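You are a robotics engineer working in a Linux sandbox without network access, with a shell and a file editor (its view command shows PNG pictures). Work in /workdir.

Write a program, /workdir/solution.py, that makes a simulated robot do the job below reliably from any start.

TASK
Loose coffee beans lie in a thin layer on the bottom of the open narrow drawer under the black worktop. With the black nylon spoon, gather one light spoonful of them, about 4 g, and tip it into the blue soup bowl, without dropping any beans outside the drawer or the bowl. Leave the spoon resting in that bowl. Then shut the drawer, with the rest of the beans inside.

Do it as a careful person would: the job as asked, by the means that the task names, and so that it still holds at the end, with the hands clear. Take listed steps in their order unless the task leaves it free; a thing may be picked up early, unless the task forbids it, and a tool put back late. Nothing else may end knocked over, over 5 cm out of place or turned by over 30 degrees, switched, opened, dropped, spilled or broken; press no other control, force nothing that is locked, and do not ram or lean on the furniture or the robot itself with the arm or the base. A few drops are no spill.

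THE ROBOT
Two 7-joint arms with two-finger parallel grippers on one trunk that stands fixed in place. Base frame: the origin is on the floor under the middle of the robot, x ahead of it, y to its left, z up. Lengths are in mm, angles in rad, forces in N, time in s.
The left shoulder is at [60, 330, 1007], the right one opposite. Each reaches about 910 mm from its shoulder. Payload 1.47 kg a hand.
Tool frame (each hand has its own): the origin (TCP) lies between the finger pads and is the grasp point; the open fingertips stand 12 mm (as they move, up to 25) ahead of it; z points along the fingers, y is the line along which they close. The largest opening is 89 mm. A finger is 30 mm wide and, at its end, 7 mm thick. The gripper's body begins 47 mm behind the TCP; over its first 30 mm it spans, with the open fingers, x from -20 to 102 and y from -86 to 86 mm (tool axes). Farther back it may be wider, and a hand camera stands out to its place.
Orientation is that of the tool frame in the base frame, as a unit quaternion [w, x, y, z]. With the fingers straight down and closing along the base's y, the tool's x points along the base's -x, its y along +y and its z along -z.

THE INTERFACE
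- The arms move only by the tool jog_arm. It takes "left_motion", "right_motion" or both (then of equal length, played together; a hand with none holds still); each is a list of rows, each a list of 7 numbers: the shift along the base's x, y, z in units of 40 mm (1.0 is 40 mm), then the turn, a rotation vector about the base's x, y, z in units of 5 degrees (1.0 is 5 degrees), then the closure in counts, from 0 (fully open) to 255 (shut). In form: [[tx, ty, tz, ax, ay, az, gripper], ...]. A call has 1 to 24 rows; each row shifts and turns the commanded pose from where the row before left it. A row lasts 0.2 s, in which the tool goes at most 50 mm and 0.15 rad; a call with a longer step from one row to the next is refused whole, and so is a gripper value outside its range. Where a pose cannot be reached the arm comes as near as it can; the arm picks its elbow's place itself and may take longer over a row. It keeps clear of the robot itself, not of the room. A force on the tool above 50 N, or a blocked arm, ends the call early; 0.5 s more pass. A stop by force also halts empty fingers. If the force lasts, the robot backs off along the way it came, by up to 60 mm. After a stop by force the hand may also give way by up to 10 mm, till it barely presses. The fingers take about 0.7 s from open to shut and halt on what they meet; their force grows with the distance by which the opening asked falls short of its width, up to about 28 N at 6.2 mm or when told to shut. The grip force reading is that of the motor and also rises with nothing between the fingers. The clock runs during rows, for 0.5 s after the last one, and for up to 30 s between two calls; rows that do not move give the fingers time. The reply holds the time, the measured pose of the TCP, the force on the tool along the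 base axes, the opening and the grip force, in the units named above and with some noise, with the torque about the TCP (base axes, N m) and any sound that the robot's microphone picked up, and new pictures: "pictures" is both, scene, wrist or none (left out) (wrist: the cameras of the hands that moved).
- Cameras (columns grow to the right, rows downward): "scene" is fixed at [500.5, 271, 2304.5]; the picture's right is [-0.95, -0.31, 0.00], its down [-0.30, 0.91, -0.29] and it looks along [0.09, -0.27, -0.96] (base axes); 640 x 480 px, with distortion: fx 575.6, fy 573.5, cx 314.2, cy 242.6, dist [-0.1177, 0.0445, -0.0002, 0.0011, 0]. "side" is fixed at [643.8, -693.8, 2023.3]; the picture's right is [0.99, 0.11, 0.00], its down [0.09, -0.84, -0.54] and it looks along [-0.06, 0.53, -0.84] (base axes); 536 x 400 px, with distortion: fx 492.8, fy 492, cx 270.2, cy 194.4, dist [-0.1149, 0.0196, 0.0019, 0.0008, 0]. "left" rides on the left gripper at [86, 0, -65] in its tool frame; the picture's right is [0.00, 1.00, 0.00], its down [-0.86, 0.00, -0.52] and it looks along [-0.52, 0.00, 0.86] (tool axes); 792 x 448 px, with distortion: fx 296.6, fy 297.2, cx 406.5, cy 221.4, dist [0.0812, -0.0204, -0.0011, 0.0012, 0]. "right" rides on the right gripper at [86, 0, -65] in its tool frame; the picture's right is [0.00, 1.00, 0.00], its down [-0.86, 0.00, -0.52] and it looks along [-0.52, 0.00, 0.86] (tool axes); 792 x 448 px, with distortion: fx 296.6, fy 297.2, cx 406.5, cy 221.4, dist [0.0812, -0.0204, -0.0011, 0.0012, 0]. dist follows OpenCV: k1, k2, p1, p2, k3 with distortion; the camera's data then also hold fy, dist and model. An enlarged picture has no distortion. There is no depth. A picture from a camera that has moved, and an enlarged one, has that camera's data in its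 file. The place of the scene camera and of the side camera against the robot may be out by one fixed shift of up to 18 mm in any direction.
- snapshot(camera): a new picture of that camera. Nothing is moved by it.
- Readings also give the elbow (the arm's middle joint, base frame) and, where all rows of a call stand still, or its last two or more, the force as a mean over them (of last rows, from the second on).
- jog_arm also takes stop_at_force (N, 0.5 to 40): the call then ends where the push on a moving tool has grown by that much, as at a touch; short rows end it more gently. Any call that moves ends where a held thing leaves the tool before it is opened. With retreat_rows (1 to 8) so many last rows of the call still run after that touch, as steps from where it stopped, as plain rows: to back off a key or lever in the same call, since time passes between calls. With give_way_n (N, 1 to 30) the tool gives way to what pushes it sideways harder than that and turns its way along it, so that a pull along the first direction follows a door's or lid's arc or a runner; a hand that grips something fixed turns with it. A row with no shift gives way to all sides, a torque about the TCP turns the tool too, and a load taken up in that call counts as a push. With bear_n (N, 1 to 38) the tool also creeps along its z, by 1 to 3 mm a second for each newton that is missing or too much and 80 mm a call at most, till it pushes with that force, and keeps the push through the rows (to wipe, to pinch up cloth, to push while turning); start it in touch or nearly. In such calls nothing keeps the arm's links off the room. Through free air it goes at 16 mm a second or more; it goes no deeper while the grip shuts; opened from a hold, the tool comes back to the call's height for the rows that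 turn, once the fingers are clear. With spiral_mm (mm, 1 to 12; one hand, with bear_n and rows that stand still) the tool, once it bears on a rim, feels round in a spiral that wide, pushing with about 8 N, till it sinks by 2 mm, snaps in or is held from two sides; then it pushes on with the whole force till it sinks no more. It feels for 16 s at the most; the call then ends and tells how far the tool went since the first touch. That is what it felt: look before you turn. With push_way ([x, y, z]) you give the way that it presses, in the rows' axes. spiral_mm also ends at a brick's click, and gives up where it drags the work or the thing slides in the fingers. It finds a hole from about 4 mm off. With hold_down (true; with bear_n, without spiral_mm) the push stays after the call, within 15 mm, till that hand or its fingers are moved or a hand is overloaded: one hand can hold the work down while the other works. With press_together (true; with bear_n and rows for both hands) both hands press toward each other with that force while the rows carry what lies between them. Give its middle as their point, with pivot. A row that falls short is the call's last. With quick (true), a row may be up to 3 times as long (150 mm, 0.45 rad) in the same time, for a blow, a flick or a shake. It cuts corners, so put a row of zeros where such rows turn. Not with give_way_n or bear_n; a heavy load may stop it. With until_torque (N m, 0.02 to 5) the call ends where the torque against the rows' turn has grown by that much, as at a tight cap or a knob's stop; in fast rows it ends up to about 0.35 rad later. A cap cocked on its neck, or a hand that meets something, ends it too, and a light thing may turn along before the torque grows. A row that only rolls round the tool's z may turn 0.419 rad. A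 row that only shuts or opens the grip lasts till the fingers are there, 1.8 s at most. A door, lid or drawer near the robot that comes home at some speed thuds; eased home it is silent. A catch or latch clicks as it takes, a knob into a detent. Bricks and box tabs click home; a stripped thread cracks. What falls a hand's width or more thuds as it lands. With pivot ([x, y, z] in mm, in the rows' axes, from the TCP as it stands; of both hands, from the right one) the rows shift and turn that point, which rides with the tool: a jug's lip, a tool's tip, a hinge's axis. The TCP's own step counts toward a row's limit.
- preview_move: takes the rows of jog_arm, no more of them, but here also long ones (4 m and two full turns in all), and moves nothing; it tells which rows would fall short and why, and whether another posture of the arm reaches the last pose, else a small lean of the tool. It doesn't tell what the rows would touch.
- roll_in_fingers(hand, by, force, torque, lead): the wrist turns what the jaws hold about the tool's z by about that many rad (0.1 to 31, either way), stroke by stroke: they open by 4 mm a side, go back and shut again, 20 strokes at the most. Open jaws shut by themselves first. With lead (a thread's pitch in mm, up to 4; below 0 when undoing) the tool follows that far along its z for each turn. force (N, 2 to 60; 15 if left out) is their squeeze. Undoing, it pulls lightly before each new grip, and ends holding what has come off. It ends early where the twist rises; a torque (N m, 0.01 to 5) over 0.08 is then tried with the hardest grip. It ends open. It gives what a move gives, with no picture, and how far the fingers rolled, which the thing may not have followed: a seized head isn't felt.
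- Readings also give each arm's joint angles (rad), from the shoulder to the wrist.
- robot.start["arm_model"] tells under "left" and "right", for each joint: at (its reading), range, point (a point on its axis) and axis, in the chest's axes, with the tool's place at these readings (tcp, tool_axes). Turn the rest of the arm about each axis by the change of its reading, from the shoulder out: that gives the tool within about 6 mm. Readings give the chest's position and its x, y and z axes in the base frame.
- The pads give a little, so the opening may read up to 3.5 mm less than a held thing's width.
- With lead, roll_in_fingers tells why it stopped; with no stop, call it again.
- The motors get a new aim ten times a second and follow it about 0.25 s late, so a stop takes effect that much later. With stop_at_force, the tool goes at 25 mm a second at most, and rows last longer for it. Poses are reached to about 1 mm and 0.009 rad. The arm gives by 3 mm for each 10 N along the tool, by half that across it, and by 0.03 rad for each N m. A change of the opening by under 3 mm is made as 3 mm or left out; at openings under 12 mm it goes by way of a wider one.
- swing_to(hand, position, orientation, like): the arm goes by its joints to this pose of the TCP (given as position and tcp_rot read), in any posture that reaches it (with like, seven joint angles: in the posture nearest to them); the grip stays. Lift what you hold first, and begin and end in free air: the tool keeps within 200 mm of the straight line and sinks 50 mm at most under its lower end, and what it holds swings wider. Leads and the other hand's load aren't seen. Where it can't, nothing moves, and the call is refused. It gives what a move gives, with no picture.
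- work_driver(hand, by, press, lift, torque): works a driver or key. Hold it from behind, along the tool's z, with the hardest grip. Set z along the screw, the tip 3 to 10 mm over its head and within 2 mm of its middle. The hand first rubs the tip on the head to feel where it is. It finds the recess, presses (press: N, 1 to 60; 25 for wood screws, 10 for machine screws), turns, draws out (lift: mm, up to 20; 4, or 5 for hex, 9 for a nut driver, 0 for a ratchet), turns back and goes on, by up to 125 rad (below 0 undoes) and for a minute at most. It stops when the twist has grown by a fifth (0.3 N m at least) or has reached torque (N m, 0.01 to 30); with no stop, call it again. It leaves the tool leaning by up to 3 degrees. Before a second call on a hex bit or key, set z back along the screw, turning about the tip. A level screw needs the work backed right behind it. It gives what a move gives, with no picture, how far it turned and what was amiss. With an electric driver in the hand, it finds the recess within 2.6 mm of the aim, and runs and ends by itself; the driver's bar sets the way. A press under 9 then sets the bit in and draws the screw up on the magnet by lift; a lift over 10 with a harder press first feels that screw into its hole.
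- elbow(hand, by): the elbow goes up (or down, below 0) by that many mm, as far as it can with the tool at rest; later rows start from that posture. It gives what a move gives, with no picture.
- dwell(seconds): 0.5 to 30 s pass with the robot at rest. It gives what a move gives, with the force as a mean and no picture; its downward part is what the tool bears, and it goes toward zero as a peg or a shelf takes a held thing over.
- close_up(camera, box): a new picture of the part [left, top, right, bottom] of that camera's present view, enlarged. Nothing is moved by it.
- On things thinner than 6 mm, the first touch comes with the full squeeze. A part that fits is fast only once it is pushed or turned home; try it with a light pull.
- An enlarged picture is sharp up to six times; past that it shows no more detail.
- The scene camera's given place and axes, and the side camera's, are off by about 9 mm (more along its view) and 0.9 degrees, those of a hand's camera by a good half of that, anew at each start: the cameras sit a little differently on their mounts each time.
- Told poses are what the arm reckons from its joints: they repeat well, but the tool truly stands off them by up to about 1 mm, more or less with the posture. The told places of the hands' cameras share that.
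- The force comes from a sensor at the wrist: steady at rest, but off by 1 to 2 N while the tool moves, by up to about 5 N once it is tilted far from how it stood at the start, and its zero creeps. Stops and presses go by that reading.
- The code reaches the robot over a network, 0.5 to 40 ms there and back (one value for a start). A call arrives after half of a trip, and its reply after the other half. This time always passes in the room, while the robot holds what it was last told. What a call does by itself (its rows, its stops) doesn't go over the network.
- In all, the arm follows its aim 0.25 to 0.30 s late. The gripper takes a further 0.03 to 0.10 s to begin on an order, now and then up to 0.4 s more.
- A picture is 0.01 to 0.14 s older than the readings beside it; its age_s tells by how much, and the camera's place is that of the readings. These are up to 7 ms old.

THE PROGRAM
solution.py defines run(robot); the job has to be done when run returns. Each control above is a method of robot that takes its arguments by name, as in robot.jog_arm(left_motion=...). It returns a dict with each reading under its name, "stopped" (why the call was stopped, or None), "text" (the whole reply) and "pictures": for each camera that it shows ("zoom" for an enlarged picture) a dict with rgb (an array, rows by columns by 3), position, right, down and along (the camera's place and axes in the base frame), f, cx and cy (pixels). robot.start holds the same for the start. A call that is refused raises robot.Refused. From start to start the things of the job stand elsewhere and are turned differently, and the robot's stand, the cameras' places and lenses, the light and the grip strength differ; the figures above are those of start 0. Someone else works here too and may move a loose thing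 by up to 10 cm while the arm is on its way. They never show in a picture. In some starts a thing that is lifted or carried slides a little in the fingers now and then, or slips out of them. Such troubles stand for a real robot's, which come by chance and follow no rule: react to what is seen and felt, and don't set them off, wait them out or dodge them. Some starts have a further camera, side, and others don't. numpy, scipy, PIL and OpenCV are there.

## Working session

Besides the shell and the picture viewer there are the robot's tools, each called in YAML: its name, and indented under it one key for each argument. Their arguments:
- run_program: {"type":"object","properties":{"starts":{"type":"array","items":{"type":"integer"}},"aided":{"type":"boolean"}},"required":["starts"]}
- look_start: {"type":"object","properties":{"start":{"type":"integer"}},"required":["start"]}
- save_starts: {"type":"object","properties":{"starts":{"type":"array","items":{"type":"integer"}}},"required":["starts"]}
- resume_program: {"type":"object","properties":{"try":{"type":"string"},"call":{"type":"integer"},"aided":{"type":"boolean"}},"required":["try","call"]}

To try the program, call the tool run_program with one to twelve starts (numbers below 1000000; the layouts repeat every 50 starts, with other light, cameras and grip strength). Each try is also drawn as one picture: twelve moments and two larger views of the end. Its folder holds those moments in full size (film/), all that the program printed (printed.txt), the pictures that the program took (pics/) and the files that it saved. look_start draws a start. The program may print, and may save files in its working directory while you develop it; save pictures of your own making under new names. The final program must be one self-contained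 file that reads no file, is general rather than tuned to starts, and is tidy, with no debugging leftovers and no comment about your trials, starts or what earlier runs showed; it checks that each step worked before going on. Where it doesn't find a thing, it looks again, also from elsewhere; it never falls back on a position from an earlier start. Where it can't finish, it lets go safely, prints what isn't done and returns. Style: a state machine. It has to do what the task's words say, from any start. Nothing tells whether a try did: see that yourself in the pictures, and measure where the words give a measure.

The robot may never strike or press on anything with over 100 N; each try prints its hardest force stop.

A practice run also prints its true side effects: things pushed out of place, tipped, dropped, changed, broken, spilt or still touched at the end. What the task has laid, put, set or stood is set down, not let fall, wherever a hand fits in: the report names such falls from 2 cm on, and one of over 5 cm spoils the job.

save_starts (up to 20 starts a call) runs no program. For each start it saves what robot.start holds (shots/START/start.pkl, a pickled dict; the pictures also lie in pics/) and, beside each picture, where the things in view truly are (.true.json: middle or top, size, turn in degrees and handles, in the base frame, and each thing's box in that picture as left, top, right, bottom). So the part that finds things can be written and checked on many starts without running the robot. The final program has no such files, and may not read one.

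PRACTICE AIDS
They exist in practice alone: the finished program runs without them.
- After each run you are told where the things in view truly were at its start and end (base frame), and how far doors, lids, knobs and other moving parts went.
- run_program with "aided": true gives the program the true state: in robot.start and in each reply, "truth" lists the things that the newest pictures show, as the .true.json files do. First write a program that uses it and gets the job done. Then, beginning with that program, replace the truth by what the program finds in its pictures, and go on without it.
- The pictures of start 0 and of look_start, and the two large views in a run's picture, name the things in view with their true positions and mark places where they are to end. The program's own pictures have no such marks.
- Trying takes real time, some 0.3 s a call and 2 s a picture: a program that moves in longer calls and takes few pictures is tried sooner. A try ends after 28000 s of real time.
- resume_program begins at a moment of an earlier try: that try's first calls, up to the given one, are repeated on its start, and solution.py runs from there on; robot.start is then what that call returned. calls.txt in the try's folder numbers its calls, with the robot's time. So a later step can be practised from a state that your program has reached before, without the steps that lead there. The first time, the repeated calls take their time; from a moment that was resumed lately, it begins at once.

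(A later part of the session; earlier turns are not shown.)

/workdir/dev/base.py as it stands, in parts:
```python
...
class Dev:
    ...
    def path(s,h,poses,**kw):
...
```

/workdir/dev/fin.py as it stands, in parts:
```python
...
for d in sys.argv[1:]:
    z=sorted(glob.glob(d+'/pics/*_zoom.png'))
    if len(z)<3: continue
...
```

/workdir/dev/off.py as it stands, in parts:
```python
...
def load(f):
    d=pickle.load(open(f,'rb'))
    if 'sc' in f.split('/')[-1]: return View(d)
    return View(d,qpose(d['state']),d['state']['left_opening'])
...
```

```bash
cd /workdir && cat src/j_job.py
```

```text
class Job:
    """The state machine. Each state is a method that returns the next state, or None at the end."""

    MOST_VISITS = 24
    WORKTOP_AREA = ((0, 520), (-140, 800))
    LAY_STYLES = ((24, 133), (22, 133), (20, 131), (18, 128), (16, 124), (13, 118), (9, 112))   # pitch, length inside
    PUSH_STYLES = ((65, -22, 30), (75, -45, 38), (80, -65, 48), (65, -10, 20), (65, 20, 20))    # y, twist and lean
    TIP, LAY, SHUT = "tip the beans into the bowl", "leave the spoon in the bowl", "shut the drawer"

    def __init__(self, robot):
        self.robot = robot
        self.room = Room()
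        self.hand, self.other_hand = (Hand(robot, side) for side in ("right", "left"))
        self.planner, self.other_planner = (Planner(hand.arm, self.room) for hand in (self.hand, self.other_hand))
        self.scooper = None     # the planner of the hand that is to scoop
        self.drawer_view = None
        self.views = []         # the newest views of the worktop
        self.spoon = None       # its pose where it was last seen lying
        self.held = None        # the tool's pose in the frame of the spoon, while that is held
        self.tried = []         # grips that did not work
        self.bowl_shift = np.zeros(3)
        self.scoops = 0
        self.stroke = 16.0      # how far the spoon is pushed along the drawer's bottom
        self.loaded = False
        self.heaps_judged = 0
        self.shed_pitch = 0.0   # the steepest that the heap on the spoon has been tilted
        self.push_style = None
        self.to_do = [self.TIP, self.LAY, self.SHUT]

    def run(self):
        state, visits = self.begin, Counter()
        answers_to_trouble = iter((self.start_over, self.start_over, self.give_up))
        while state is not None:
            visits[state.__name__] += 1
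            try:
                if visits[state.__name__] > self.MOST_VISITS:
                    raise Trouble("too many tries")
                state = state()
            except SpoonLost:
                print("The spoon has slipped out of the fingers.")
                state = self.recover
            except (Trouble, self.robot.Refused) as reason:
                print(f"Trouble in {state.__name__}: {reason}")
                state = next(answers_to_trouble, None)
        if self.to_do:
            print(f"Not done: {', '.join(self.to_do)}.")

    # ---- moving and looking

    def go(self, goal, **options):
        stopped = self.hand.move(goal, **options)
        if stopped:
            raise Trouble(stopped)

    def travel(self, goal):
        """Swings the empty hand to a pose in free air, by way of a high one if things are in between."""
        def clear(a, b):
            poses = self.hand.arm.poses(np.linspace(a, b, 20))
            gaps = self.room.clearance(poses, hand_spheres(FULL_OPENING))
            heights = [pose.p[2] for pose in poses]
            return gaps.min() >= min(gaps[0], gaps[-1], 45) - 5 and min(heights) >= min(heights[0], heights[-1]) - 15

        joints, reached = self.hand.arm.solve([goal])
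        if not reached[0]:
            raise Trouble("a pose is out of reach")
        if not clear(self.hand.read("joint angles"), joints[0]):
            outward = self.planner.outward((goal.p + self.hand.aim.p) / 2)
            high = Pose.at(self.hand.arm.shoulder + 500 * outward + 220 * Z, heading(outward)) @ pinch(0, 30)
            self.swing(high, self.hand.arm.solve([high])[0][0])
        self.swing(goal, joints[0])

    def swing(self, goal, joints):
        """A long swing is made in parts, so that it keeps to the way that was checked."""
        start = self.hand.read("joint angles")
        postures = np.linspace(start, joints, int(np.abs(joints - start).max() / 1.3) + 2)[1:]
        for pose, posture in zip(self.hand.arm.poses(postures)[:-1] + [goal], postures):
            stopped = self.hand.swing(pose, posture)
            if stopped:
                raise Trouble(stopped)

    def change_hands(self):
        """Takes the working hand out of the way and goes on with the other."""
        self.swing(self.hand.arm.poses(self.hand.parking[None])[0], self.hand.parking)
        self.hand, self.other_hand = self.other_hand, self.hand
        self.planner, self.other_planner = self.other_planner, self.planner

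    def look_at(self, target, height=320.0, twist=0.0):
        """A view of the target from as nearly above it as the arm can get."""
        outward = self.planner.outward(target)
        distance = (target - self.hand.arm.shoulder) @ outward
        tools = []
        for short in np.unique(np.maximum(distance - np.arange(450, 731, 40), 0)):
            camera = target - short * outward + height * Z
            along = unit(target - camera)
            right = unit(np.cross(along, turn(Z, twist) @ outward))
            axes = np.column_stack([right, np.cross(along, right), along]) @ CAMERA_AXES
            tools.append(Pose(camera - axes @ CAMERA_PLACE, axes))
        for tool in itertools.compress(tools, self.planner.usable(tools, FULL_OPENING, 40.0)):
            with contextlib.suppress(self.robot.Refused):
                self.travel(tool)
                self.hand.wait()
                return self.hand.look()
        raise Trouble("no place to look from")

    def look_around(self):
        """Takes views of the worktop, which also show how the camera sits on the hand. Returns that correction."""
        self.views = [self.look_at(self.worktop(x, y), height, twist) for x, y, height, twist in
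                      ((130, 80, 320, -20), (110, 320, 280, 45), (210, 400, 340, 0))]
        correction = calibrate(self.views, self.room.kitchen)
        self.hand.mount = (self.hand.mount or Pose()) @ correction
        for view in self.views:
            view.camera = view.camera @ correction
        self.planner.choose_pen(self.views[0])
        return correction

    def fixed_views(self):
        return [View(self.robot.snapshot(camera=name)["pictures"][name])
                for name in ("scene", "side") if name in self.robot.start["pictures"]]

    def worktop(self, x, y):
        return self.room.kitchen([x, y, WORKTOP_Z])

    def bowl_moved(self, view):
        """Updates the bowl's place if the view shows it, and tells whether it has changed."""
        before, bowl = self.room.bowl, find_bowl(view, self.room.kitchen)
        if bowl is not None:
            self.room.bowl = bowl
        return bowl is not None and (before is None or np.linalg.norm(bowl - before) > 8)

    # ---- finding things

    def begin(self):
        self.change_hands()
        return self.find_drawer

    def find_drawer(self):
        def guesses():
            yield from sorted((spot_drawer(view) for view in self.fixed_views()), key=lambda guess: -guess[1])
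            for y in (-100, 150):
                yield spot_drawer(self.look_at(np.array([430.0, y, DRAWER_WALL_Z]), 520.0, 50.0))

        for rough, score in guesses():
            self.room.kitchen = rough @ Pose(USUAL_OPENING * X)
            if score < 0.55:
                continue
            if len(self.planner.scoop_spots()) < min(len(self.other_planner.scoop_spots()), 2):
                self.change_hands()
            self.scooper = self.planner
            target = rough([150, 0, DRAWER_WALL_Z])
            self.drawer_view = self.look_at(target, 350.0, wrap(rough.yaw - heading(self.planner.outward(target))))
            drawer = measure_drawer(self.drawer_view, spot_drawer(self.drawer_view)[0] @ Pose(15 * X))
            if drawer is not None:
                self.room.kitchen = drawer @ Pose(USUAL_OPENING * X)
                return self.survey
        raise Trouble("the open drawer was not found")

    def survey(self):
        """Measures the drawer and the worktop's edge, now with the camera's true pose."""
        self.drawer_view.camera = self.drawer_view.camera @ self.look_around()
        drawer = measure_drawer(self.drawer_view, self.room.kitchen @ Pose(self.room.drawer_x * X))
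        kitchen = drawer and (measure_worktop(self.views, drawer)
                              or measure_worktop([self.look_at(self.worktop(20, 400))], drawer))
        if kitchen is None:
            raise Trouble("the drawer and the worktop's edge could not be measured")
        self.room.kitchen, self.room.drawer_x = kitchen, kitchen.inverse()(drawer.p)[0]
        return self.find_bowl

    def find_bowl(self):
        self.room.bowl = self.search_for_bowl()
        return self.find_spoon

    def search_for_bowl(self):
        def views():
            yield from self.views
            for view in self.fixed_views():
                guess = find_bowl(view, self.room.kitchen)
                if guess is not None:
                    yield self.look_at(guess, 280.0)
            for y in (0, 200, 400):
                yield self.look_at(self.worktop(130, y))

        for view in views():
            bowl = find_bowl(view, self.room.kitchen)
            if bowl is not None:
                return bowl
        raise Trouble("the blue bowl was not found")

    def find_spoon(self):
        def search(view):
            return find_spoon(view, self.room.kitchen, WORKTOP_Z + SPOON_HEIGHT, self.WORKTOP_AREA)

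        def guesses():
            yield from sorted(map(search, self.views), key=lambda fit: -fit.whole)[:1]
            yield from (Fit(fit.pose, min(fit.whole, 0.5)) for fit in map(search, self.fixed_views()))
            for x, y in ((210, 400), (60, 250), (60, 600), (330, 450), (180, 720), (200, 0)):
                yield search(self.look_at(self.worktop(x, y)))

        for fit in guesses():
            for twist in (0, 40):
                if 0.3 < fit.whole < 0.6:
                    fit = search(self.look_at(fit.pose(-X * SPOON_LENGTH / 2), 290.0, twist))
            if fit.whole >= 0.6:
                self.spoon, self.views = fit.pose, []
                return self.get_ready
        raise Trouble("the spoon was not found on the worktop")

    def get_ready(self):
        """The spoon has to lie so that it can be taken like a pen, and the bowl has to be within its reach."""
        if not self.scooper.can_use([self.spoon])[0]:
            return self.shift_spoon
        way = self.scooper.way_into_reach()
        if way is None:
            return self.take_spoon
        in_the_way = self.room.clearance([self.spoon.shifted(-way)], SPOON_SPHERES)[0] < 5
        return self.shift_spoon if in_the_way else self.fetch_bowl

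    def look_again(self):
        """Takes a new view of where the spoon should lie."""
        self.hand.set_opening(FULL_OPENING)
        self.views = [self.look_at(self.spoon(-X * SPOON_LENGTH / 2), 300.0)]
        self.bowl_moved(self.views[0])
        return self.find_spoon

    # ---- a bowl that stands too far off

    def fetch_bowl(self):
        self.slide_bowl(self.scooper.way_into_reach())
        return self.get_ready

    def return_bowl(self):
        self.slide_bowl(-self.bowl_shift)
        return self.check_spoon

    def slide_bowl(self, way):
        """The helping hand slides the bowl by its rim, and the scooping hand sees how far it went."""
        if self.planner is self.scooper:
            self.change_hands()
        hand, tool, before = self.hand, self.scooper.rim_grip(), self.room.bowl
        self.travel(self.planner.approach(tool))
        seen = find_bowl(hand.look(), self.room.kitchen)
        still_there = seen is not None and np.linalg.norm(seen - before) < 18
        if still_there:
            hand.order_opening(Grip.opening)
            self.go(backed(tool, Planner.NEAR))
            if not hand.feel(Planner.NEAR * tool.r[:, 2], 4.0):
                hand.shut_gently()
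                hand.feel(way, 15.0)
            self.let_go()
            hand.set_opening(FULL_OPENING)
        self.change_hands()
        self.views = [self.look_at(before + way / 2, 280.0)]
        self.room.bowl = self.search_for_bowl()
        if still_there:
            self.bowl_shift += self.room.bowl - before

    # ---- picking up the spoon

    def come_down(self, way):
        """Brings the fingertips down to the worktop for a grip or rake, checking that nothing has moved."""
        hand = self.hand
        self.travel(self.planner.approach(self.spoon @ way.before))
        for near in (False, True):
            view = hand.look()
            fit = fit_spoon(view, self.spoon, LYING_MOVES)
            if self.bowl_moved(view) or fit.visible < 0.42:
                if near:
                    self.back_off()
                return False
            self.spoon = fit.pose
            tool = fit.pose @ way.before
            hand.order_opening(way.opening)
            self.go(tool.shifted(7 * Z) if near else backed(tool, Planner.NEAR), speed=50 if near else 110)

        shortening = -fingertip_shortening(way.opening) * tool.r[2, 2]
        touch_z = tool.p[2] - FINGERTIP_GAP - shortening
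        for _ in range(2):
            if hand.aim.p[2] > touch_z + 2.5:
                hand.feel((touch_z - 3.5 - hand.aim.p[2]) * Z, 3.5, 1.0)
        if hand.aim.p[2] > touch_z + 3.5:
            self.back_off()
            return False
        hand.follow([hand.aim.shifted((max(touch_z - 1.5 - hand.aim.p[2], 0) + shortening + FINGERTIP_GAP) * Z)])
        return True

    def pick(self, grip):
        """Shuts on the handle and lifts the spoon a little. Returns whether that worked."""
        if self.come_down(grip):
            self.hand.shut_gently()
            if abs(self.hand.opening - handle_width(grip.from_tip)) < 4:
                self.held = grip.held
                self.spoon = self.carried
                self.carry(self.spoon.shifted(Planner.LIFT * Z), speed=25)
                return True
            self.let_go()
        self.tried.append(grip)
        return False

    def let_go(self):
        self.held = None
        self.hand.set_opening(Grip.opening)
        self.back_off()

    def back_off(self):
        approach = self.planner.approach(self.hand.aim)
        self.hand.move(self.hand.aim.towards(approach, 0.25), speed=60)
        if self.hand.move(approach):
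            self.hand.move(approach)

    def carry(self, spoon, speed=110.0, spin=24.0):
        """Moves the held spoon to this pose."""
        self.check_hold(self.hand.move(spoon @ self.held, speed, spin, about=self.held.inverse()))

    def check_hold(self, stopped=None):
        if stopped:
            self.hand.wait()
        if self.hand.opening < 4:
            raise SpoonLost()
        if stopped:
            raise Trouble(stopped)

    @property
    def carried(self):
        return self.hand.aim @ self.held.inverse()

    def shift_spoon(self):
        """Brings the spoon nearer to lying so that it can be taken like a pen."""
        places = self.scooper.resting_places()
        helper = self.other_planner if self.planner is self.scooper else self.planner
        planner, way = plan_shift(self.scooper, helper, self.spoon, places, self.tried)
        if way is None:
            raise Trouble("the spoon lies out of reach")
        if planner is not self.planner:
            self.change_hands()
        if self.hand.mount is None:
            self.look_around()
        if isinstance(way, Rake):
            self.rake(way)
        elif self.pick(way):
            self.lay_elsewhere(way, places)
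        return self.look_again

    def rake(self, rake):
        if self.come_down(rake):
            tools = rake.stroke(self.spoon)[0]
            rise = self.hand.aim.p[2] - tools[0].p[2] + 0.4
            self.hand.follow([tool.shifted(rise * Z) for tool in tools[1:]], stop_at_force=10)
            self.hand.follow([self.hand.aim.shifted(8 * unit(tools[-2].p - tools[-1].p) + 8 * Z)])
            self.back_off()

    def lay_elsewhere(self, grip, places):
        ways = (way for _, way in self.planner.carries(self.spoon, grip, places))
        way = next(filter(self.hand.can_follow, ways), None)
        if way is None:
            self.tried.append(grip)
        else:
            self.check_hold(self.hand.move(way[-1], about=grip.held.inverse() @ Pose(-X * SPOON_LENGTH / 2)))
        self.carry(self.carried.shifted((0.5 - Planner.LIFT) * Z), speed=15)
        self.spoon = self.carried
        self.let_go()

    def take_spoon(self):
        if self.planner is not self.scooper:
            self.change_hands()
        if not self.pick(self.planner.pen):
            return self.look_again
        self.look_at_dish()
        self.carry(self.carried.shifted((CARRY_Z - self.carried.p[2]) * Z), speed=70)
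        return self.go_to_drawer if self.TIP in self.to_do else self.go_to_bowl

    def look_at_dish(self):
        """Sees how the held spoon now sits in the fingers, and returns the areas of the beans on it."""
        picture = self.robot.start["pictures"][self.hand.side]
        half = 0.62 * picture["f"]
        view = self.hand.look([picture["cx"] - half, 0, picture["cx"] + half, picture["cy"] + 0.1 * picture["f"]])
        self.check_hold()
        spoon = fit_held_spoon(view, view.tool @ self.held.inverse(), self.loaded)
        self.held = spoon.inverse() @ view.tool
        return bean_areas(view, spoon)

    # ---- the beans

    def go_to_drawer(self):
        """Takes the spoon along the worktop and then out over the drawer."""
        corner = self.room.kitchen([50, 70, CARRY_Z])
        self.carry(Pose.at(corner, heading(self.planner.outward(corner))) @ Pose(X * SPOON_LENGTH / 2))
        self.carry(self.room.at(-40, 0, CARRY_Z))
        self.look_at_dish()
        self.carry(self.room.at(-70, 0, 830, 8))
        return self.scoop

    def scoop(self):
        """Scoops at the next spot in the drawer where the arm has room."""
        spots = self.planner.scoop_spots() or SCOOP_SPOTS
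        for _ in spots:
            down, up = self.room.scooping(spots[self.scoops % len(spots)], self.stroke)
            self.scoops += 1
            if self.hand.can_follow([spoon @ self.held for spoon in (down + up)[::3] + up[-1:]]):
                self.carry(down[0])
                self.loaded, self.shed_pitch = True, 0.0
                for part in (down[1:], up):
                    self.check_hold(self.hand.follow([spoon @ self.held for spoon in part]))
                return self.judge_heap
        raise Trouble("the beans are out of reach")

    def judge_heap(self):
        """Measures the heap over the drawer, clear of the bowl and with the dark worktop behind it."""
        bowl_x, bowl_y, _ = self.room.kitchen.inverse()(self.room.bowl)
        lane = np.copysign(30, -bowl_y) if np.hypot(bowl_x, bowl_y) < 120 else 0.0
        back = max(BOWL_RADIUS + 30 - np.hypot(bowl_x + 28, bowl_y - lane), 0)
        self.carry(self.room.at(-28 - back, lane, WORKTOP_Z + 40 + back), 50, 10)
        excess = heap_grams(self.look_at_dish()[0]) - WANTED_GRAMS
        self.heaps_judged += 1
        if abs(excess) < min(0.45 + 0.05 * self.heaps_judged, 1.0):
            self.carry(self.room.at(-28 - back, lane, CARRY_Z), 45, 10)
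            return self.go_to_bowl
        if not self.shed_pitch:
            self.stroke = np.clip(self.stroke - 3 * excess, 10, 55)
        if excess > 0:
            self.shed_pitch = min(max(self.shed_pitch, 10) + 2 + 2.2 * excess, 40)
            return self.shed
        self.carry(self.room.at(-70, 0, 830, 8), 70)
        return self.scoop

    def shed(self):
        """Lets some beans roll off the tip, low over the layer."""
        self.carry(self.room.at(-60, 0, 825, 6), 70)
        self.carry(self.room.at(-100, 0, 785, self.shed_pitch), 50, 10)
        self.carry(self.room.at(-60, 0, 825), 50, 12)
        return self.judge_heap

    def at_bowl(self, beyond, z, pitch=CARRY_PITCH, roll=0.0):
        """The spoon pointing away from the shoulder, its tip so far beyond the bowl's middle."""
        outward = self.planner.outward(self.room.bowl)
        return Pose.at(self.room.bowl * [1, 1, 0] + beyond * outward + z * Z, heading(outward), pitch, roll)

    def first_in_reach(self, spoons):
        """The first of these poses of the held spoon that the arm can come down to."""
        for spoon in spoons:
            if self.hand.can_follow([spoon.shifted(12 * Z) @ self.held, spoon @ self.held]):
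                return spoon
        raise Trouble("the bowl is out of reach")

    def go_to_bowl(self):
        """Carries the spoon over the bowl and makes sure that the bowl is still there."""
        def views():
            yield self.hand.look()
            self.carry(self.at_bowl(-60, CARRY_Z + 110), 45, 10)
            yield self.hand.look()
            yield from self.fixed_views()

        self.carry(self.at_bowl(0, CARRY_Z), 45, 10)
        for count, view in enumerate(views()):
            if find_bowl(view, self.room.kitchen) is not None:
                if self.bowl_moved(view) or count:
                    return self.go_to_bowl
                return self.tip if self.TIP in self.to_do else self.lay_spoon
        raise Trouble("the bowl is no longer to be seen")

    def tip(self):
        """Lowers the dish under the rim and rolls it over to the side that has more room."""
        if self.look_at_dish()[0] < WANTED_AREA / 2:
            print("The beans have left the spoon on the way to the bowl.")
            return self.go_to_drawer
        lowered = self.first_in_reach(self.at_bowl(2 * pitch - 27, BOWL_RIM_Z + 14 - 1.25 * pitch, pitch)
                                      for pitch in (16, 12, 8))
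        self.carry(lowered, 35, 10)

        def rolling(roll):
            return [lowered @ Pose(r=turn(X, angle)) @ self.held for angle in np.linspace(0, roll, 7)[1:]]

        def lack_of_room(roll):
            return max(30 - self.room.clearance(rolling(roll), hand_spheres(20)[8:]).min(), 0)

        for roll in sorted((65, -65), key=lack_of_room):
            if self.hand.can_follow(rolling(roll)):
                self.carry(lowered @ Pose(r=turn(X, roll)), 70, 22)
                self.carry(lowered)
                self.loaded = False
                if self.look_at_dish()[1] < 100:
                    self.to_do.remove(self.TIP)
                    return self.lay_spoon
        raise Trouble("the beans stay on the spoon")

    def lay_spoon(self):
        """Lets go with the handle on the rim and the dish as low in the bowl as the arm reaches."""
        def leaning(pitch, inside):
            spoon = self.at_bowl(2 - BOWL_RADIUS, BOWL_RIM_Z + 9, pitch) @ Pose(inside * X)
            return spoon.shifted(max(BOWL_RIM_Z + 3 - (spoon @ self.held)(FINGER_CORNER)[2], 0) * Z)

        laid = self.first_in_reach(itertools.starmap(leaning, self.LAY_STYLES))
        self.carry(laid.shifted(12 * Z), 50)
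        self.carry(laid, 12)
        self.let_go()
        return self.check_spoon

    def check_spoon(self):
        self.hand.set_opening(FULL_OPENING)
        for twist in (0, 35):
            self.views = [self.look_at(self.at_bowl(-40, BOWL_RIM_Z).p, 260.0, twist)]
            self.bowl_moved(self.views[0])
            if handle_on_rim(self.views[0], self.room.bowl):
                self.to_do = [self.SHUT]
                return self.return_bowl if np.linalg.norm(self.bowl_shift) > 20 else self.go_to_front
        self.to_do = [self.LAY, self.SHUT]
        return self.find_spoon

    # ---- the drawer

    def pushing(self, x, style=PUSH_STYLES[0]):
        """The tool with its shut fingertips at this x, beside the knob; it levels out towards the worktop."""
        y, twist, lean = (np.interp(x, [-300, -60], ends) for ends in zip(style, (65, -22, 72)))
        axes = pinch(0, lean, twist).r
        tips = grid([-15, 15], [-7, 7], [25]).reshape(-1, 3) @ axes.T
        return self.room.kitchen @ Pose([x, y, 815] - tips[tips[:, 0].argmax()], axes)

    def go_to_front(self):
        """Comes down between the robot and the drawer's front, with a hand and in a style that have room there."""
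        start = self.room.drawer_x - PANEL_DEPTH - 25
        high = self.pushing(start + 80).shifted(280 * Z + 40 * Y)
        if self.hand.arm.solve([high])[1][0]:
            self.travel(high)
            self.hand.order_opening(0.0)
            for style in self.PUSH_STYLES:
                way = [self.pushing(x, style) for x in np.linspace(start, PANEL_SHUT_X + 14, 14)]
                above = way[0].shifted(130 * Z)
                if self.hand.can_follow([self.hand.aim.towards(above, 0.5), above, above.shifted(-65 * Z), *way]):
                    self.go(above)
                    self.go(way[0])
                    self.push_style = style
                    return self.push_drawer
        self.change_hands()
        return self.go_to_front

    def push_drawer(self):
        xs = np.arange(self.room.drawer_x - PANEL_DEPTH - 20, -50, 4.5)
        stopped = self.hand.follow([self.pushing(x, self.push_style) for x in xs], stop_at_force=40)
        if stopped:
            raise Trouble(stopped)
        return self.ease_home

    def ease_home(self):
        """Pushes the last stretch slowly, and harder only where the drawer halts short of the cabinet's front."""
        inward = self.room.kitchen.r[:, 0]

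        def gap():
            return (self.pushing(PANEL_SHUT_X).p - self.hand.pose.p) @ inward

        home = any(self.hand.feel((max(gap(), 0) + 14) * inward, force, 1.8) and gap() < 4 and force > 8
                   for force in (8, 16, 28, 38))
        self.hand.move(self.hand.aim.shifted(-150 * inward + 40 * Z))
        if not home:
            raise Trouble("the drawer does not go home")
        self.to_do.remove(self.SHUT)
        return None

    # ---- when something goes wrong

    def rise(self):
        """Lifts the hand, and what it holds, clear of the drawer and the bowl."""
        lowest = self.hand.aim(FINGER_CORNER) if self.held is None else self.carried.p
        way = max(CARRY_Z - lowest[2], 0) * Z - 25 * self.planner.outward(lowest)
        self.hand.move(self.hand.aim.shifted(way), speed=45)

    def recover(self):
        """Looks for the spoon under the place where it slipped out."""
        self.spoon = Pose.at(self.carried.p * [1, 1, 0] + (WORKTOP_Z + SPOON_HEIGHT) * Z, self.carried.yaw)
        self.held, self.loaded = None, False
        self.rise()
        return self.look_again if self.TIP in self.to_do else self.check_spoon

    def start_over(self):
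        """Gets clear and takes up the first step that is not done."""
        if self.room.bowl is None:
            return self.find_drawer
        self.rise()
        if self.held is None:
            self.hand.set_opening(FULL_OPENING)
            return self.find_spoon if self.LAY in self.to_do else self.go_to_front
        if self.TIP not in self.to_do:
            return self.go_to_bowl
        if self.loaded:
            self.carry(self.room.at(-55, 0, CARRY_Z), 45, 10)
            return self.judge_heap
        self.put_back()
        return self.look_again

    def put_back(self):
        """Lays the spoon down where it was taken."""
        self.carry(self.spoon.shifted((CARRY_Z - self.spoon.p[2]) * Z))
        self.carry(self.spoon.shifted(20 * Z), 60)
        self.hand.feel(-20 * Z, 4.0, 2.0)
        self.let_go()

    def give_up(self):
        """Pours back the beans and puts down the spoon, if the hand holds them."""
        if self.held is not None:
            self.rise()
            if self.loaded:
                self.carry(self.room.at(-55, 0, CARRY_Z), 45, 10)
                self.carry(self.room.at(-60, 0, 825), 70)
                self.carry(self.room.at(-100, 0, 785, 55), 50, 12)
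                self.carry(self.room.at(-60, 0, 850, 12))
                self.rise()
            self.put_back()
        return None


def run(robot):
    Job(robot).run()
```

```bash
cd /workdir && python3 - <<'E'
import cv2,numpy as np,json
d='runs/055_start763454/pics/'
print(json.load(open(d+'099_left.json')))
ims=[cv2.imread(d+n) for n in ('099_left.png','079_left.png','014_left.png')]
g=lambda a:(255*(a/255.)**0.7).astype(np.uint8)
cv2.imwrite('/tmp/a.png',cv2.resize(np.vstack([g(i) for i in ims]),None,fx=1.4,fy=1.4,interpolation=cv2.INTER_CUBIC))
E
```

```text
{'position': [712.2, -0.3, 1230.4], 'right': [-0.4504, -0.8929, -0.0002], 'down': [-0.8711, 0.4394, -0.2191], 'along': [0.1957, -0.0986, -0.9758], 'f': 296.6, 'cx': 406.5, 'cy': 221.4, 'fy': 297.2, 'dist': [0.0812, -0.0204, -0.0011, 0.0012, 0], 'model': 'radial', 'age_s': 0.029}
```

View /tmp/a.png

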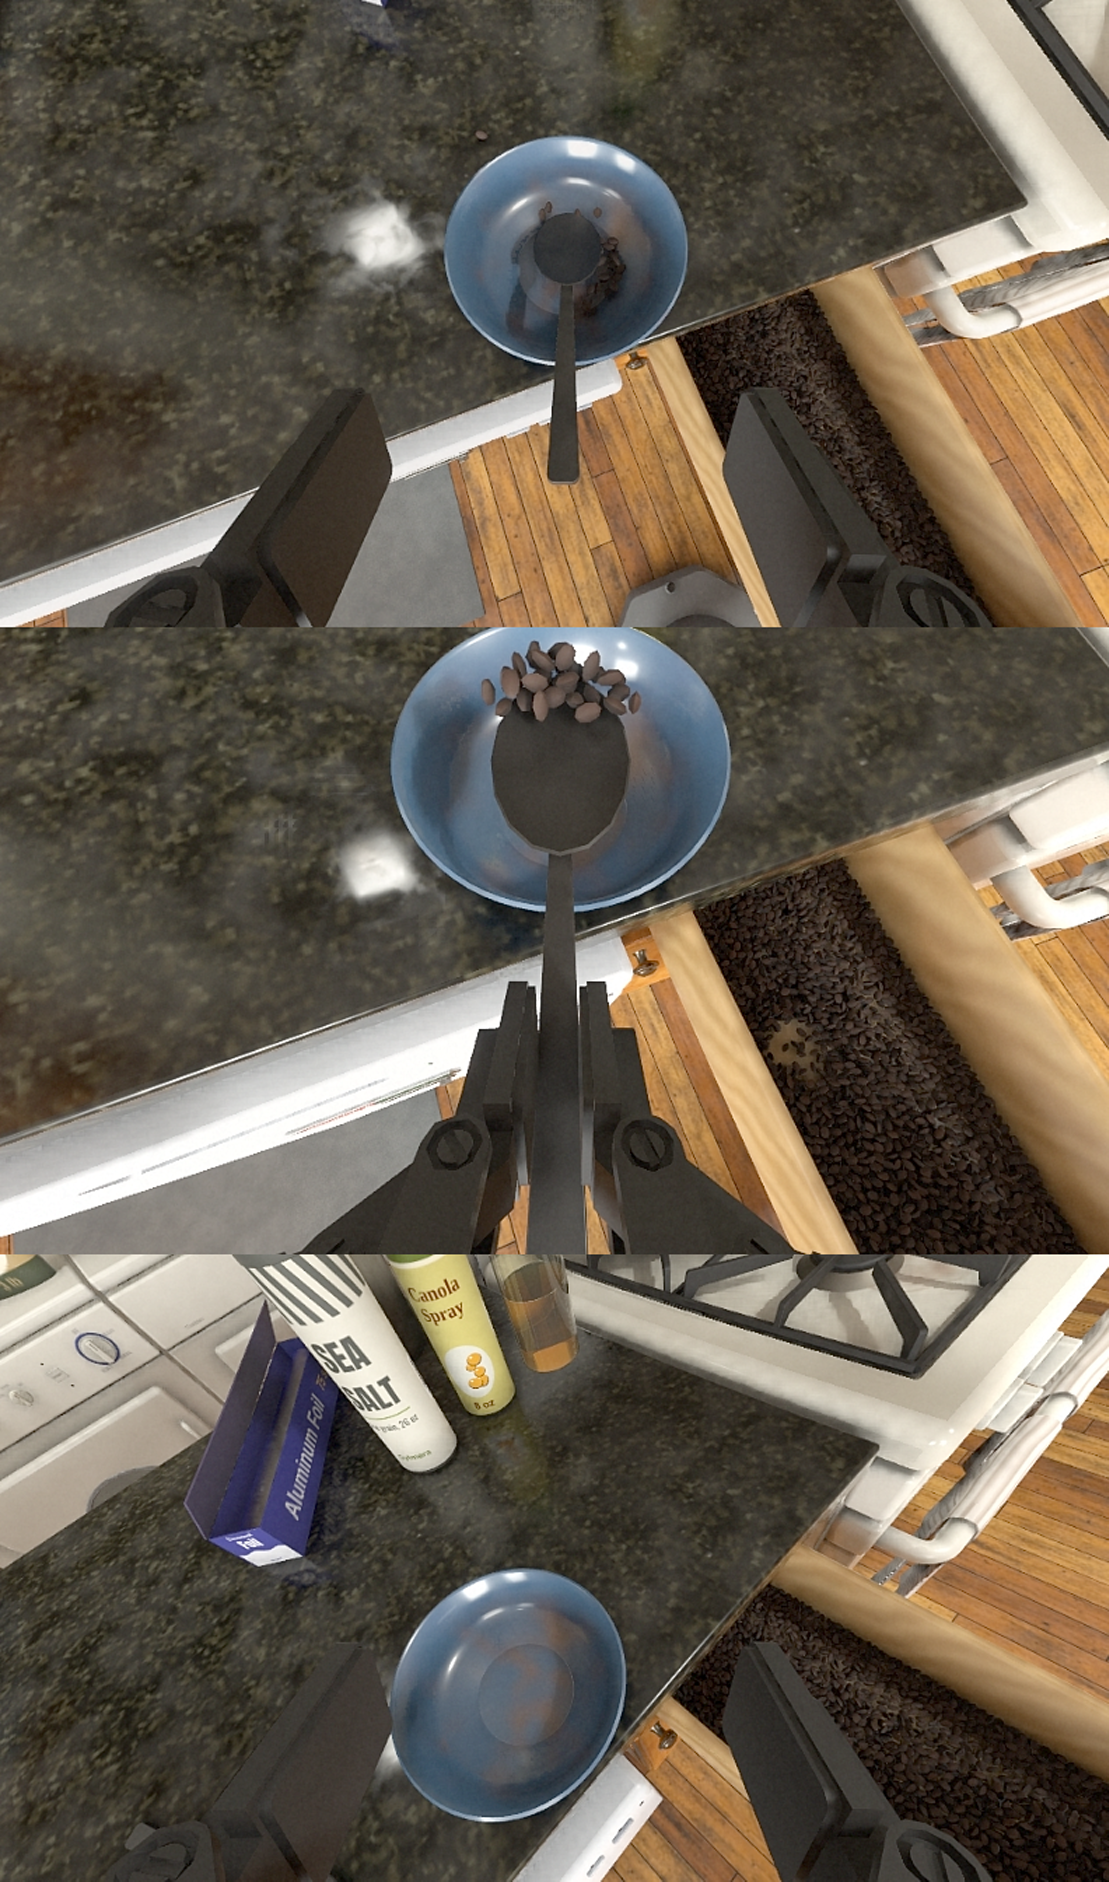

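```bash
cd /workdir && cat > dev/spot.py <<'E'
import cv2,numpy as np,json,glob,sys
def cam(j):
    R=np.array([j['right'],j['down'],j['along']]); K=np.array([[j['f'],0,j['cx']],[0,j.get('fy',j['f']),j['cy']],[0,0,1]]); D=np.array(j.get('dist',[0]*5),float); return np.array(j['position']),R,K,D
def back(j,uv,z):
    p,R,K,D=cam(j); x=cv2.undistortPoints(np.array([[uv]],float),K,D)[0,0]; r=np.r_[x,1]@R; return p+r*(z-p[2])/r[2]
def proj(j,P):
    p,R,K,D=cam(j); q=(np.atleast_2d(P)-p)@R.T
    return cv2.projectPoints(q.reshape(-1,1,3),np.zeros(3),np.zeros(3),K,D)[0][:,0],q[:,2]
E
python3 - <<'E'
import sys; sys.path.insert(0,'dev')
from spot import *
d='runs/055_start763454/pics/'
P=back(json.load(open(d+'099_left.json')),(481/1.4,135/1.4),918)
print(P, P[:2]-[801,-47])
t=[]
for f in sorted(glob.glob(d+'*.json')):
    j=json.load(open(f)); uv,z=proj(j,P); im=cv2.imread(f[:-4]+'png'); u,v=uv[0]
    if z[0]>0 and 0<u<im.shape[1] and 0<v<im.shape[0] and z[0]<700:
        s=int(90*j['f']/z[0]); c=cv2.resize(cv2.getRectSubPix(im,(s,s),(float(u),float(v))),(300,300),interpolation=cv2.INTER_CUBIC)
        c=(255*(c/255.)**0.6).astype(np.uint8); cv2.putText(c,f.split('/')[-1],(3,14),0,.5,(0,255,255)); t.append(c)
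while len(t)%4: t.append(0*t[0])
cv2.imwrite('/tmp/a.png',np.vstack([np.hstack(t[i:i+4]) for i in range(0,len(t),4)]))
z=[cv2.imread(d+n+'_zoom.png') for n in ('073','080','087')]
print(z[0].shape)
cv2.imwrite('/tmp/b.png',np.vstack([(255*(c/255.)**0.7).astype(np.uint8) for c in z]))
E
```

```text
[941.52116688 -33.3580303  918.        ] [140.52116688  13.6419697 ]
(447, 792, 3)
```

View /tmp/a.png

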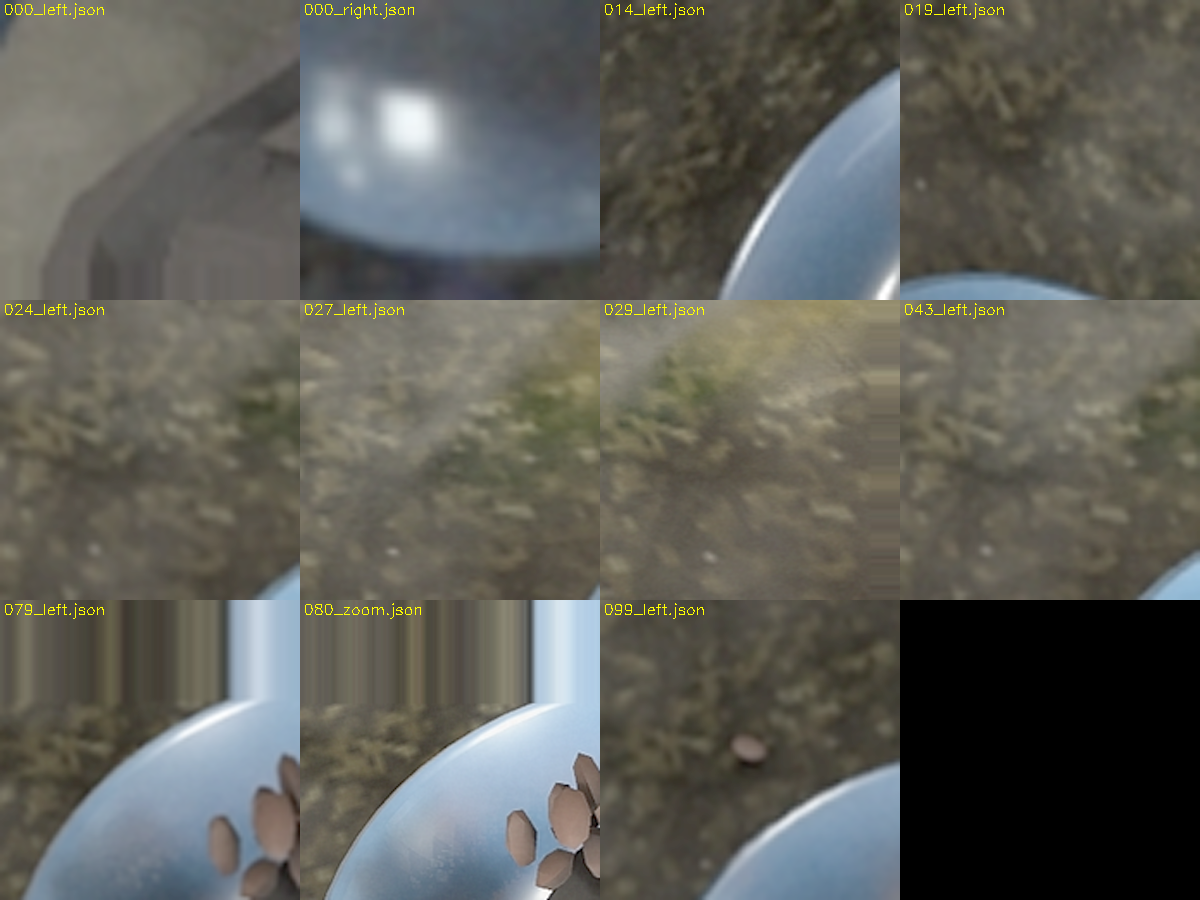

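View /tmp/b.png

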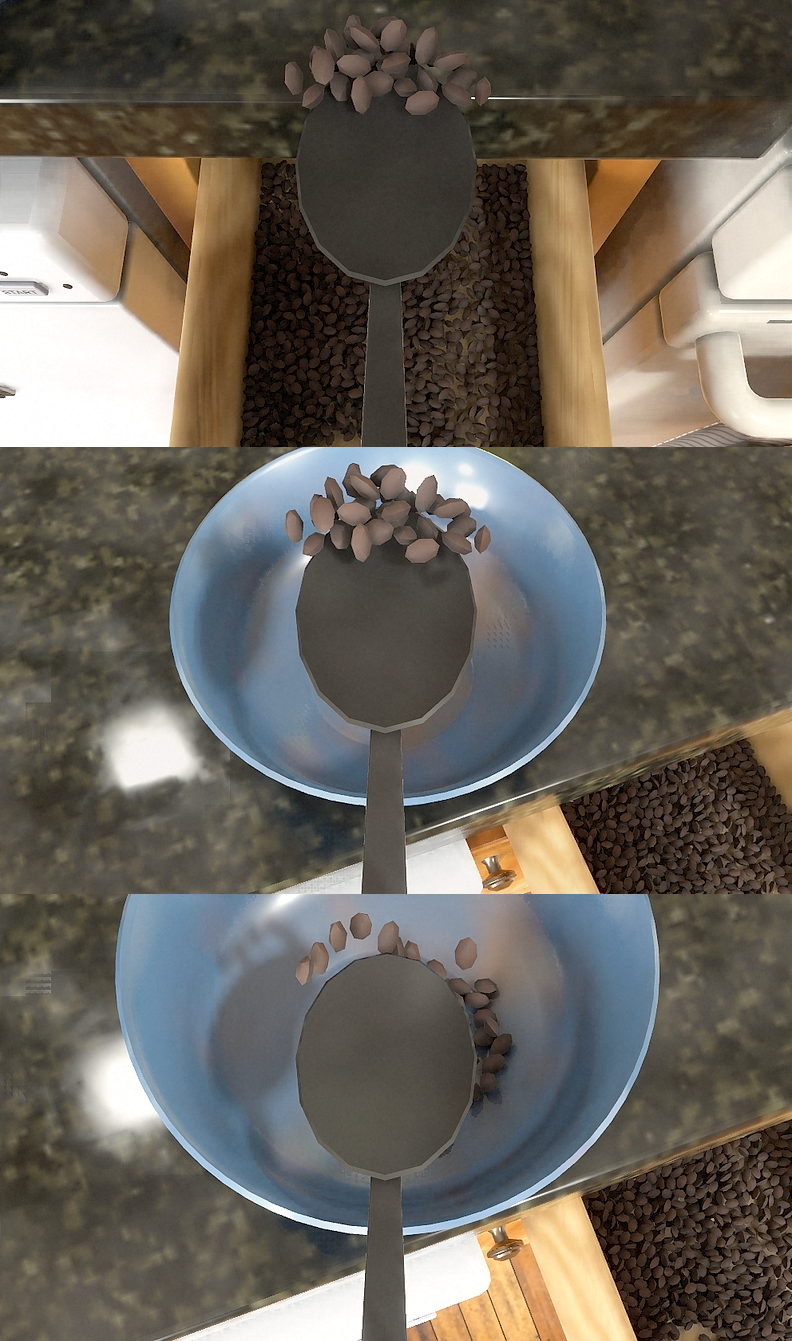

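```bash
cd /workdir && cat > dev/after.py <<'E'
"""the dish after tipping (last zoom) of each run"""
import sys,glob,cv2,numpy as np
t=[]
for d in sys.argv[1:]:
    z=sorted(glob.glob(d+'/pics/*_zoom.png'))
    if not z: continue
    a=cv2.imread(z[-1]); H,W=a.shape[:2]; a=cv2.resize(a[:int(W*.375),int(W*.22):int(W*.72)],(360,270),interpolation=cv2.INTER_AREA)
    a=(255*(a/255.)**0.7).astype(np.uint8); cv2.putText(a,d.split('/')[-1],(3,264),0,.5,(0,255,255)); t.append(a)
while len(t)%4: t.append(0*t[0])
cv2.imwrite('/tmp/a.png',np.vstack([np.hstack(t[i:i+4]) for i in range(0,len(t),4)]))
E
python3 dev/after.py runs/055_start* runs/049_start*; grep -n "def bean_areas" -A32 solution.py; grep -n "CARRY_PITCH\|BOWL_R\|BOWL_F\|CARRY_Z =" solution.py | head -12
```

```text
488:def bean_areas(view, spoon):
489-    """The area (square mm) within the outline of the heap on the held spoon, and that of beans on its dish.
490-
491-    Beans are redder than the dish and the worktop, and less yellow than wood."""
492-    cell = 0.5
493-    rgb = cv2.GaussianBlur(view.rgb, (0, 0), 1.0) + 6
494-    grey = np.median(view.sample(rgb, spoon(grid(range(-68, -48), range(-10, 11), [0])))[0], (0, 1))
495-    points = grid(np.arange(-85, 50, cell), np.arange(-60, 60, cell), [0])
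496-    dish = np.linalg.norm((points - DISH_MIDDLE) / [DISH_LENGTH, DISH_WIDTH, 1], axis=2) < 0.44
497-    near_tip = (np.linalg.norm(points + 8 * X, axis=2) < 44) & (points[..., 0] > -30)
498-    tint, seen = view.sample(np.log(rgb / grey), spoon(points))
499-    red, green, blue = np.moveaxis(tint, 2, 0)
500-    redness = np.clip(red - green, -0.02, 0.3) * ((green - blue < 0.2) & seen & (dish | near_tip))
501-    redness = cv2.GaussianBlur(redness, (0, 0), 1.2)
502-    beans = (redness > 0.4 * max(np.percentile(redness, 97.5), 0.14)).astype(np.uint8)
503-    speck, gap = (cv2.getStructuringElement(cv2.MORPH_ELLIPSE, (size, size)) for size in (7, 41))
504-    beans = cv2.morphologyEx(beans, cv2.MORPH_OPEN, speck)
505-    return cv2.morphologyEx(beans, cv2.MORPH_CLOSE, gap).sum() * cell ** 2, beans[dish].sum() * cell ** 2
506-
507-
508-def heap_grams(area):
509-    return WANTED_GRAMS * (area / WANTED_AREA) ** 1.5
510-
511-
512-class Kinematics:
513-    """One arm's joints, for many postures at a time."""
514-
515-    RELAXED = np.array([0.0, 0.3, 0.0, 1.3, 0.0, 0.8, 0.0])
516-    STRETCHED_ELBOW = 0.65
517-    STIFFNESS = np.array([0.02, 0.06, 0.2, 0.0, 0.1, 0.02, 0.02])
518-
519-    def __init__(self, start, side):
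520-        model = start["arm_model"][side]
32:BOWL_RADIUS = 79.5
33:BOWL_RIM_Z = WORKTOP_Z + 56.0
44:CARRY_Z = WORKTOP_Z + 92.0
45:CARRY_PITCH = 4.0           # beans run off the dish's rear when it leans back
319:    points = kitchen(grid(np.arange(-100, 500, cell), np.arange(-260, 600, cell), [BOWL_RIM_Z]))
324:    radius = np.linalg.norm(grid(np.arange(-27, 28), np.arange(-27, 28), [0]), axis=2) * cell - BOWL_RADIUS
333:        offsets = -find_edges(view, blueness, middle + BOWL_RADIUS * outward, -outward, reach, 0.02)
334:        lower_wall_shows = outward @ (view.camera.p - middle) > BOWL_RADIUS + 0.45 * (view.camera.p[2] - BOWL_RIM_Z)
699:    def at(self, x, y, z, pitch=CARRY_PITCH):
708:                         [end + 16, 3, 14], [end + 20, 30, 8], [min(end + 20, -35), 70, CARRY_PITCH]])
720:            things = np.vstack([things, [x, y, x, y, BOWL_RADIUS, z]])
830:        wall = Pose(side * (BOWL_RADIUS - 2) * Y, turn(X, -side * BOWL_WALL_LEAN) @ pinch(0, 25).r)
```

View /tmp/a.png

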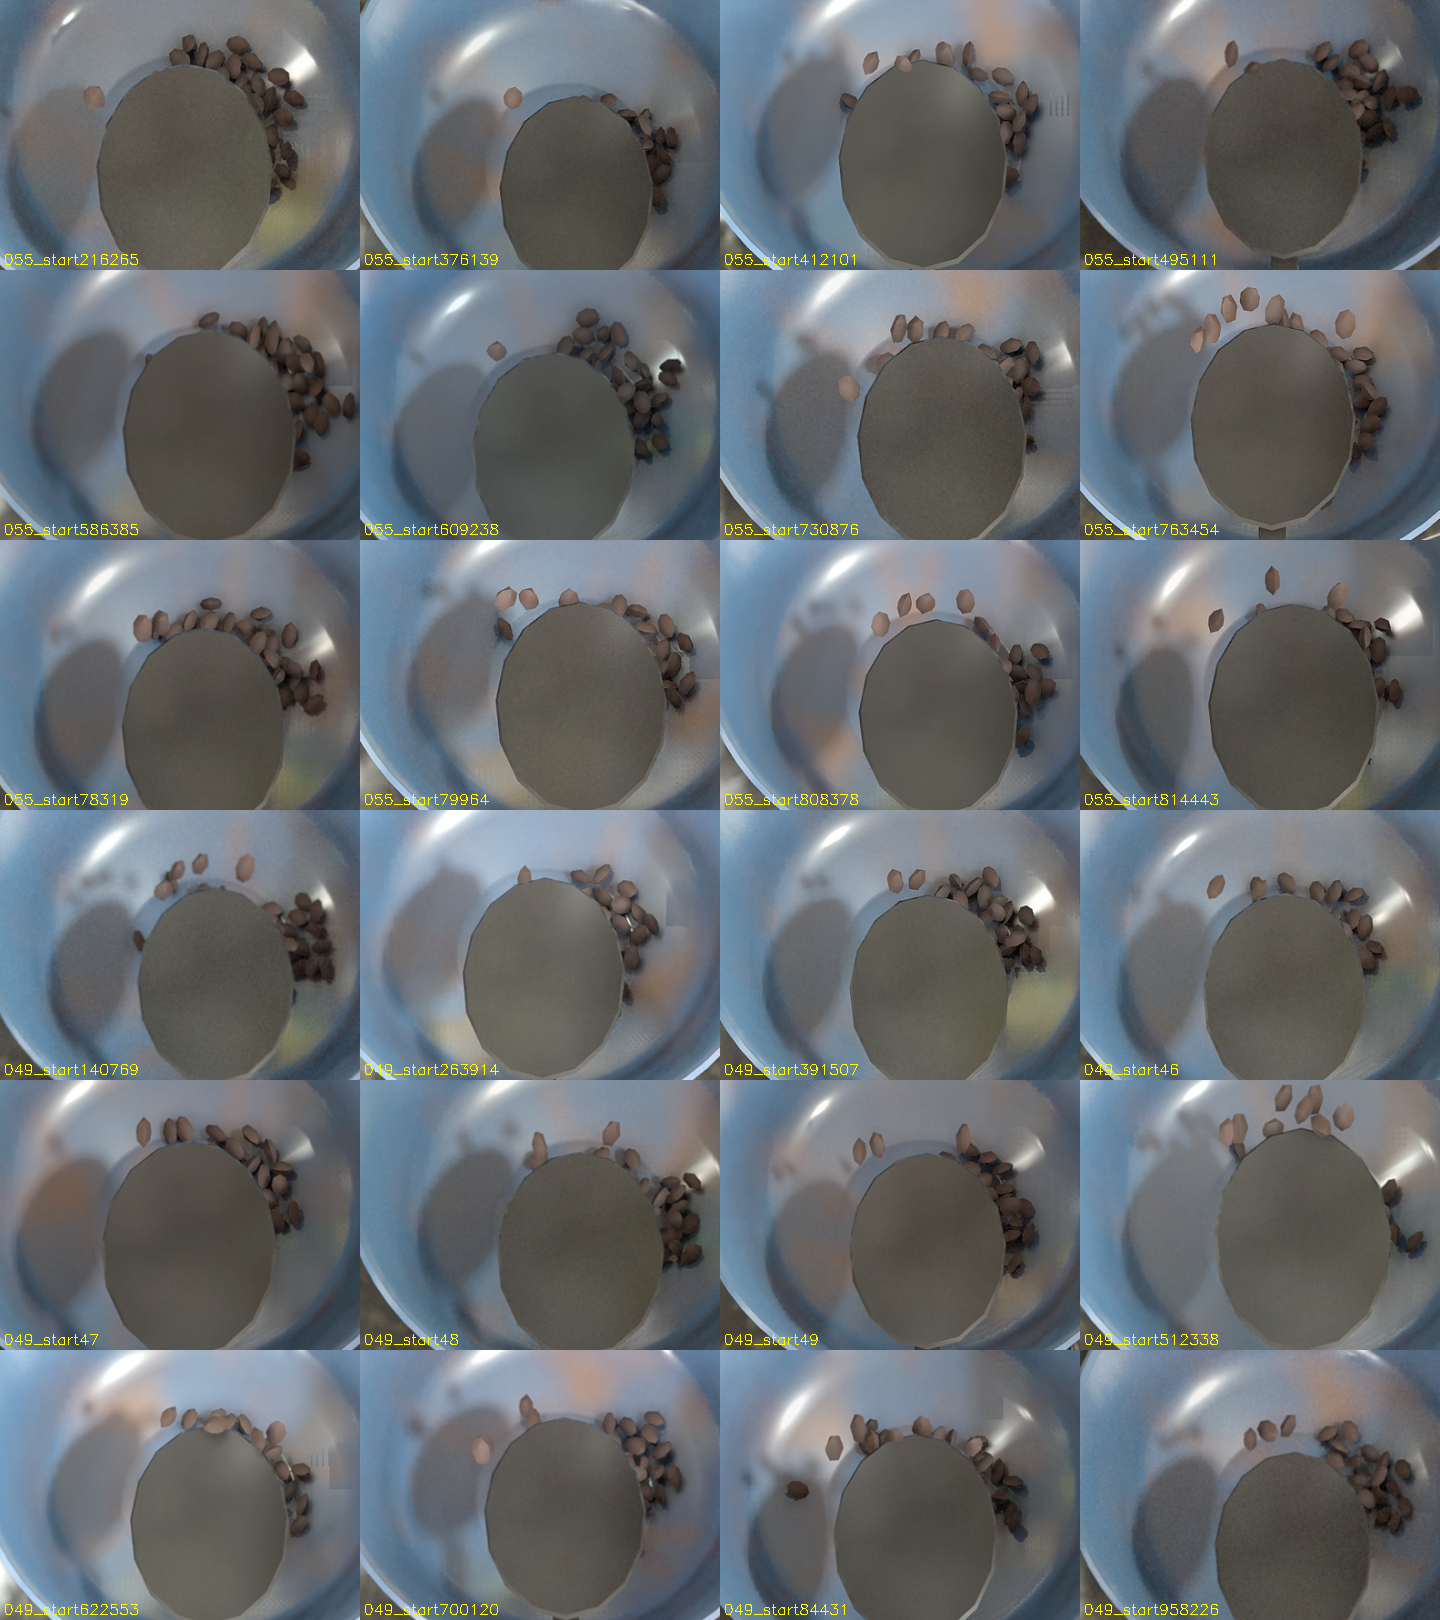

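```bash
cd /workdir && cat > dev/probe_spot.py <<'E'
import numpy as np, cv2
def run(robot):
    P=np.array([860.,-40,918])
    for name in ("scene","side"):
        try: j=robot.snapshot(camera=name)["pictures"][name]
        except robot.Refused: continue
        R=np.array([j['right'],j['down'],j['along']]); q=R@(P-np.array(j['position']))
        u,v=j['cx']+j['f']*q[0]/q[2], j['cy']+j['f']*q[1]/q[2]
        h=170*j['f']/q[2]
        robot.close_up(camera=name,box=[u-h,v-h*.75,u+h,v+h*.75])
    robot.snapshot(camera="left")
E
cp dev/probe_spot.py solution.py
```

```text
(no output)
```

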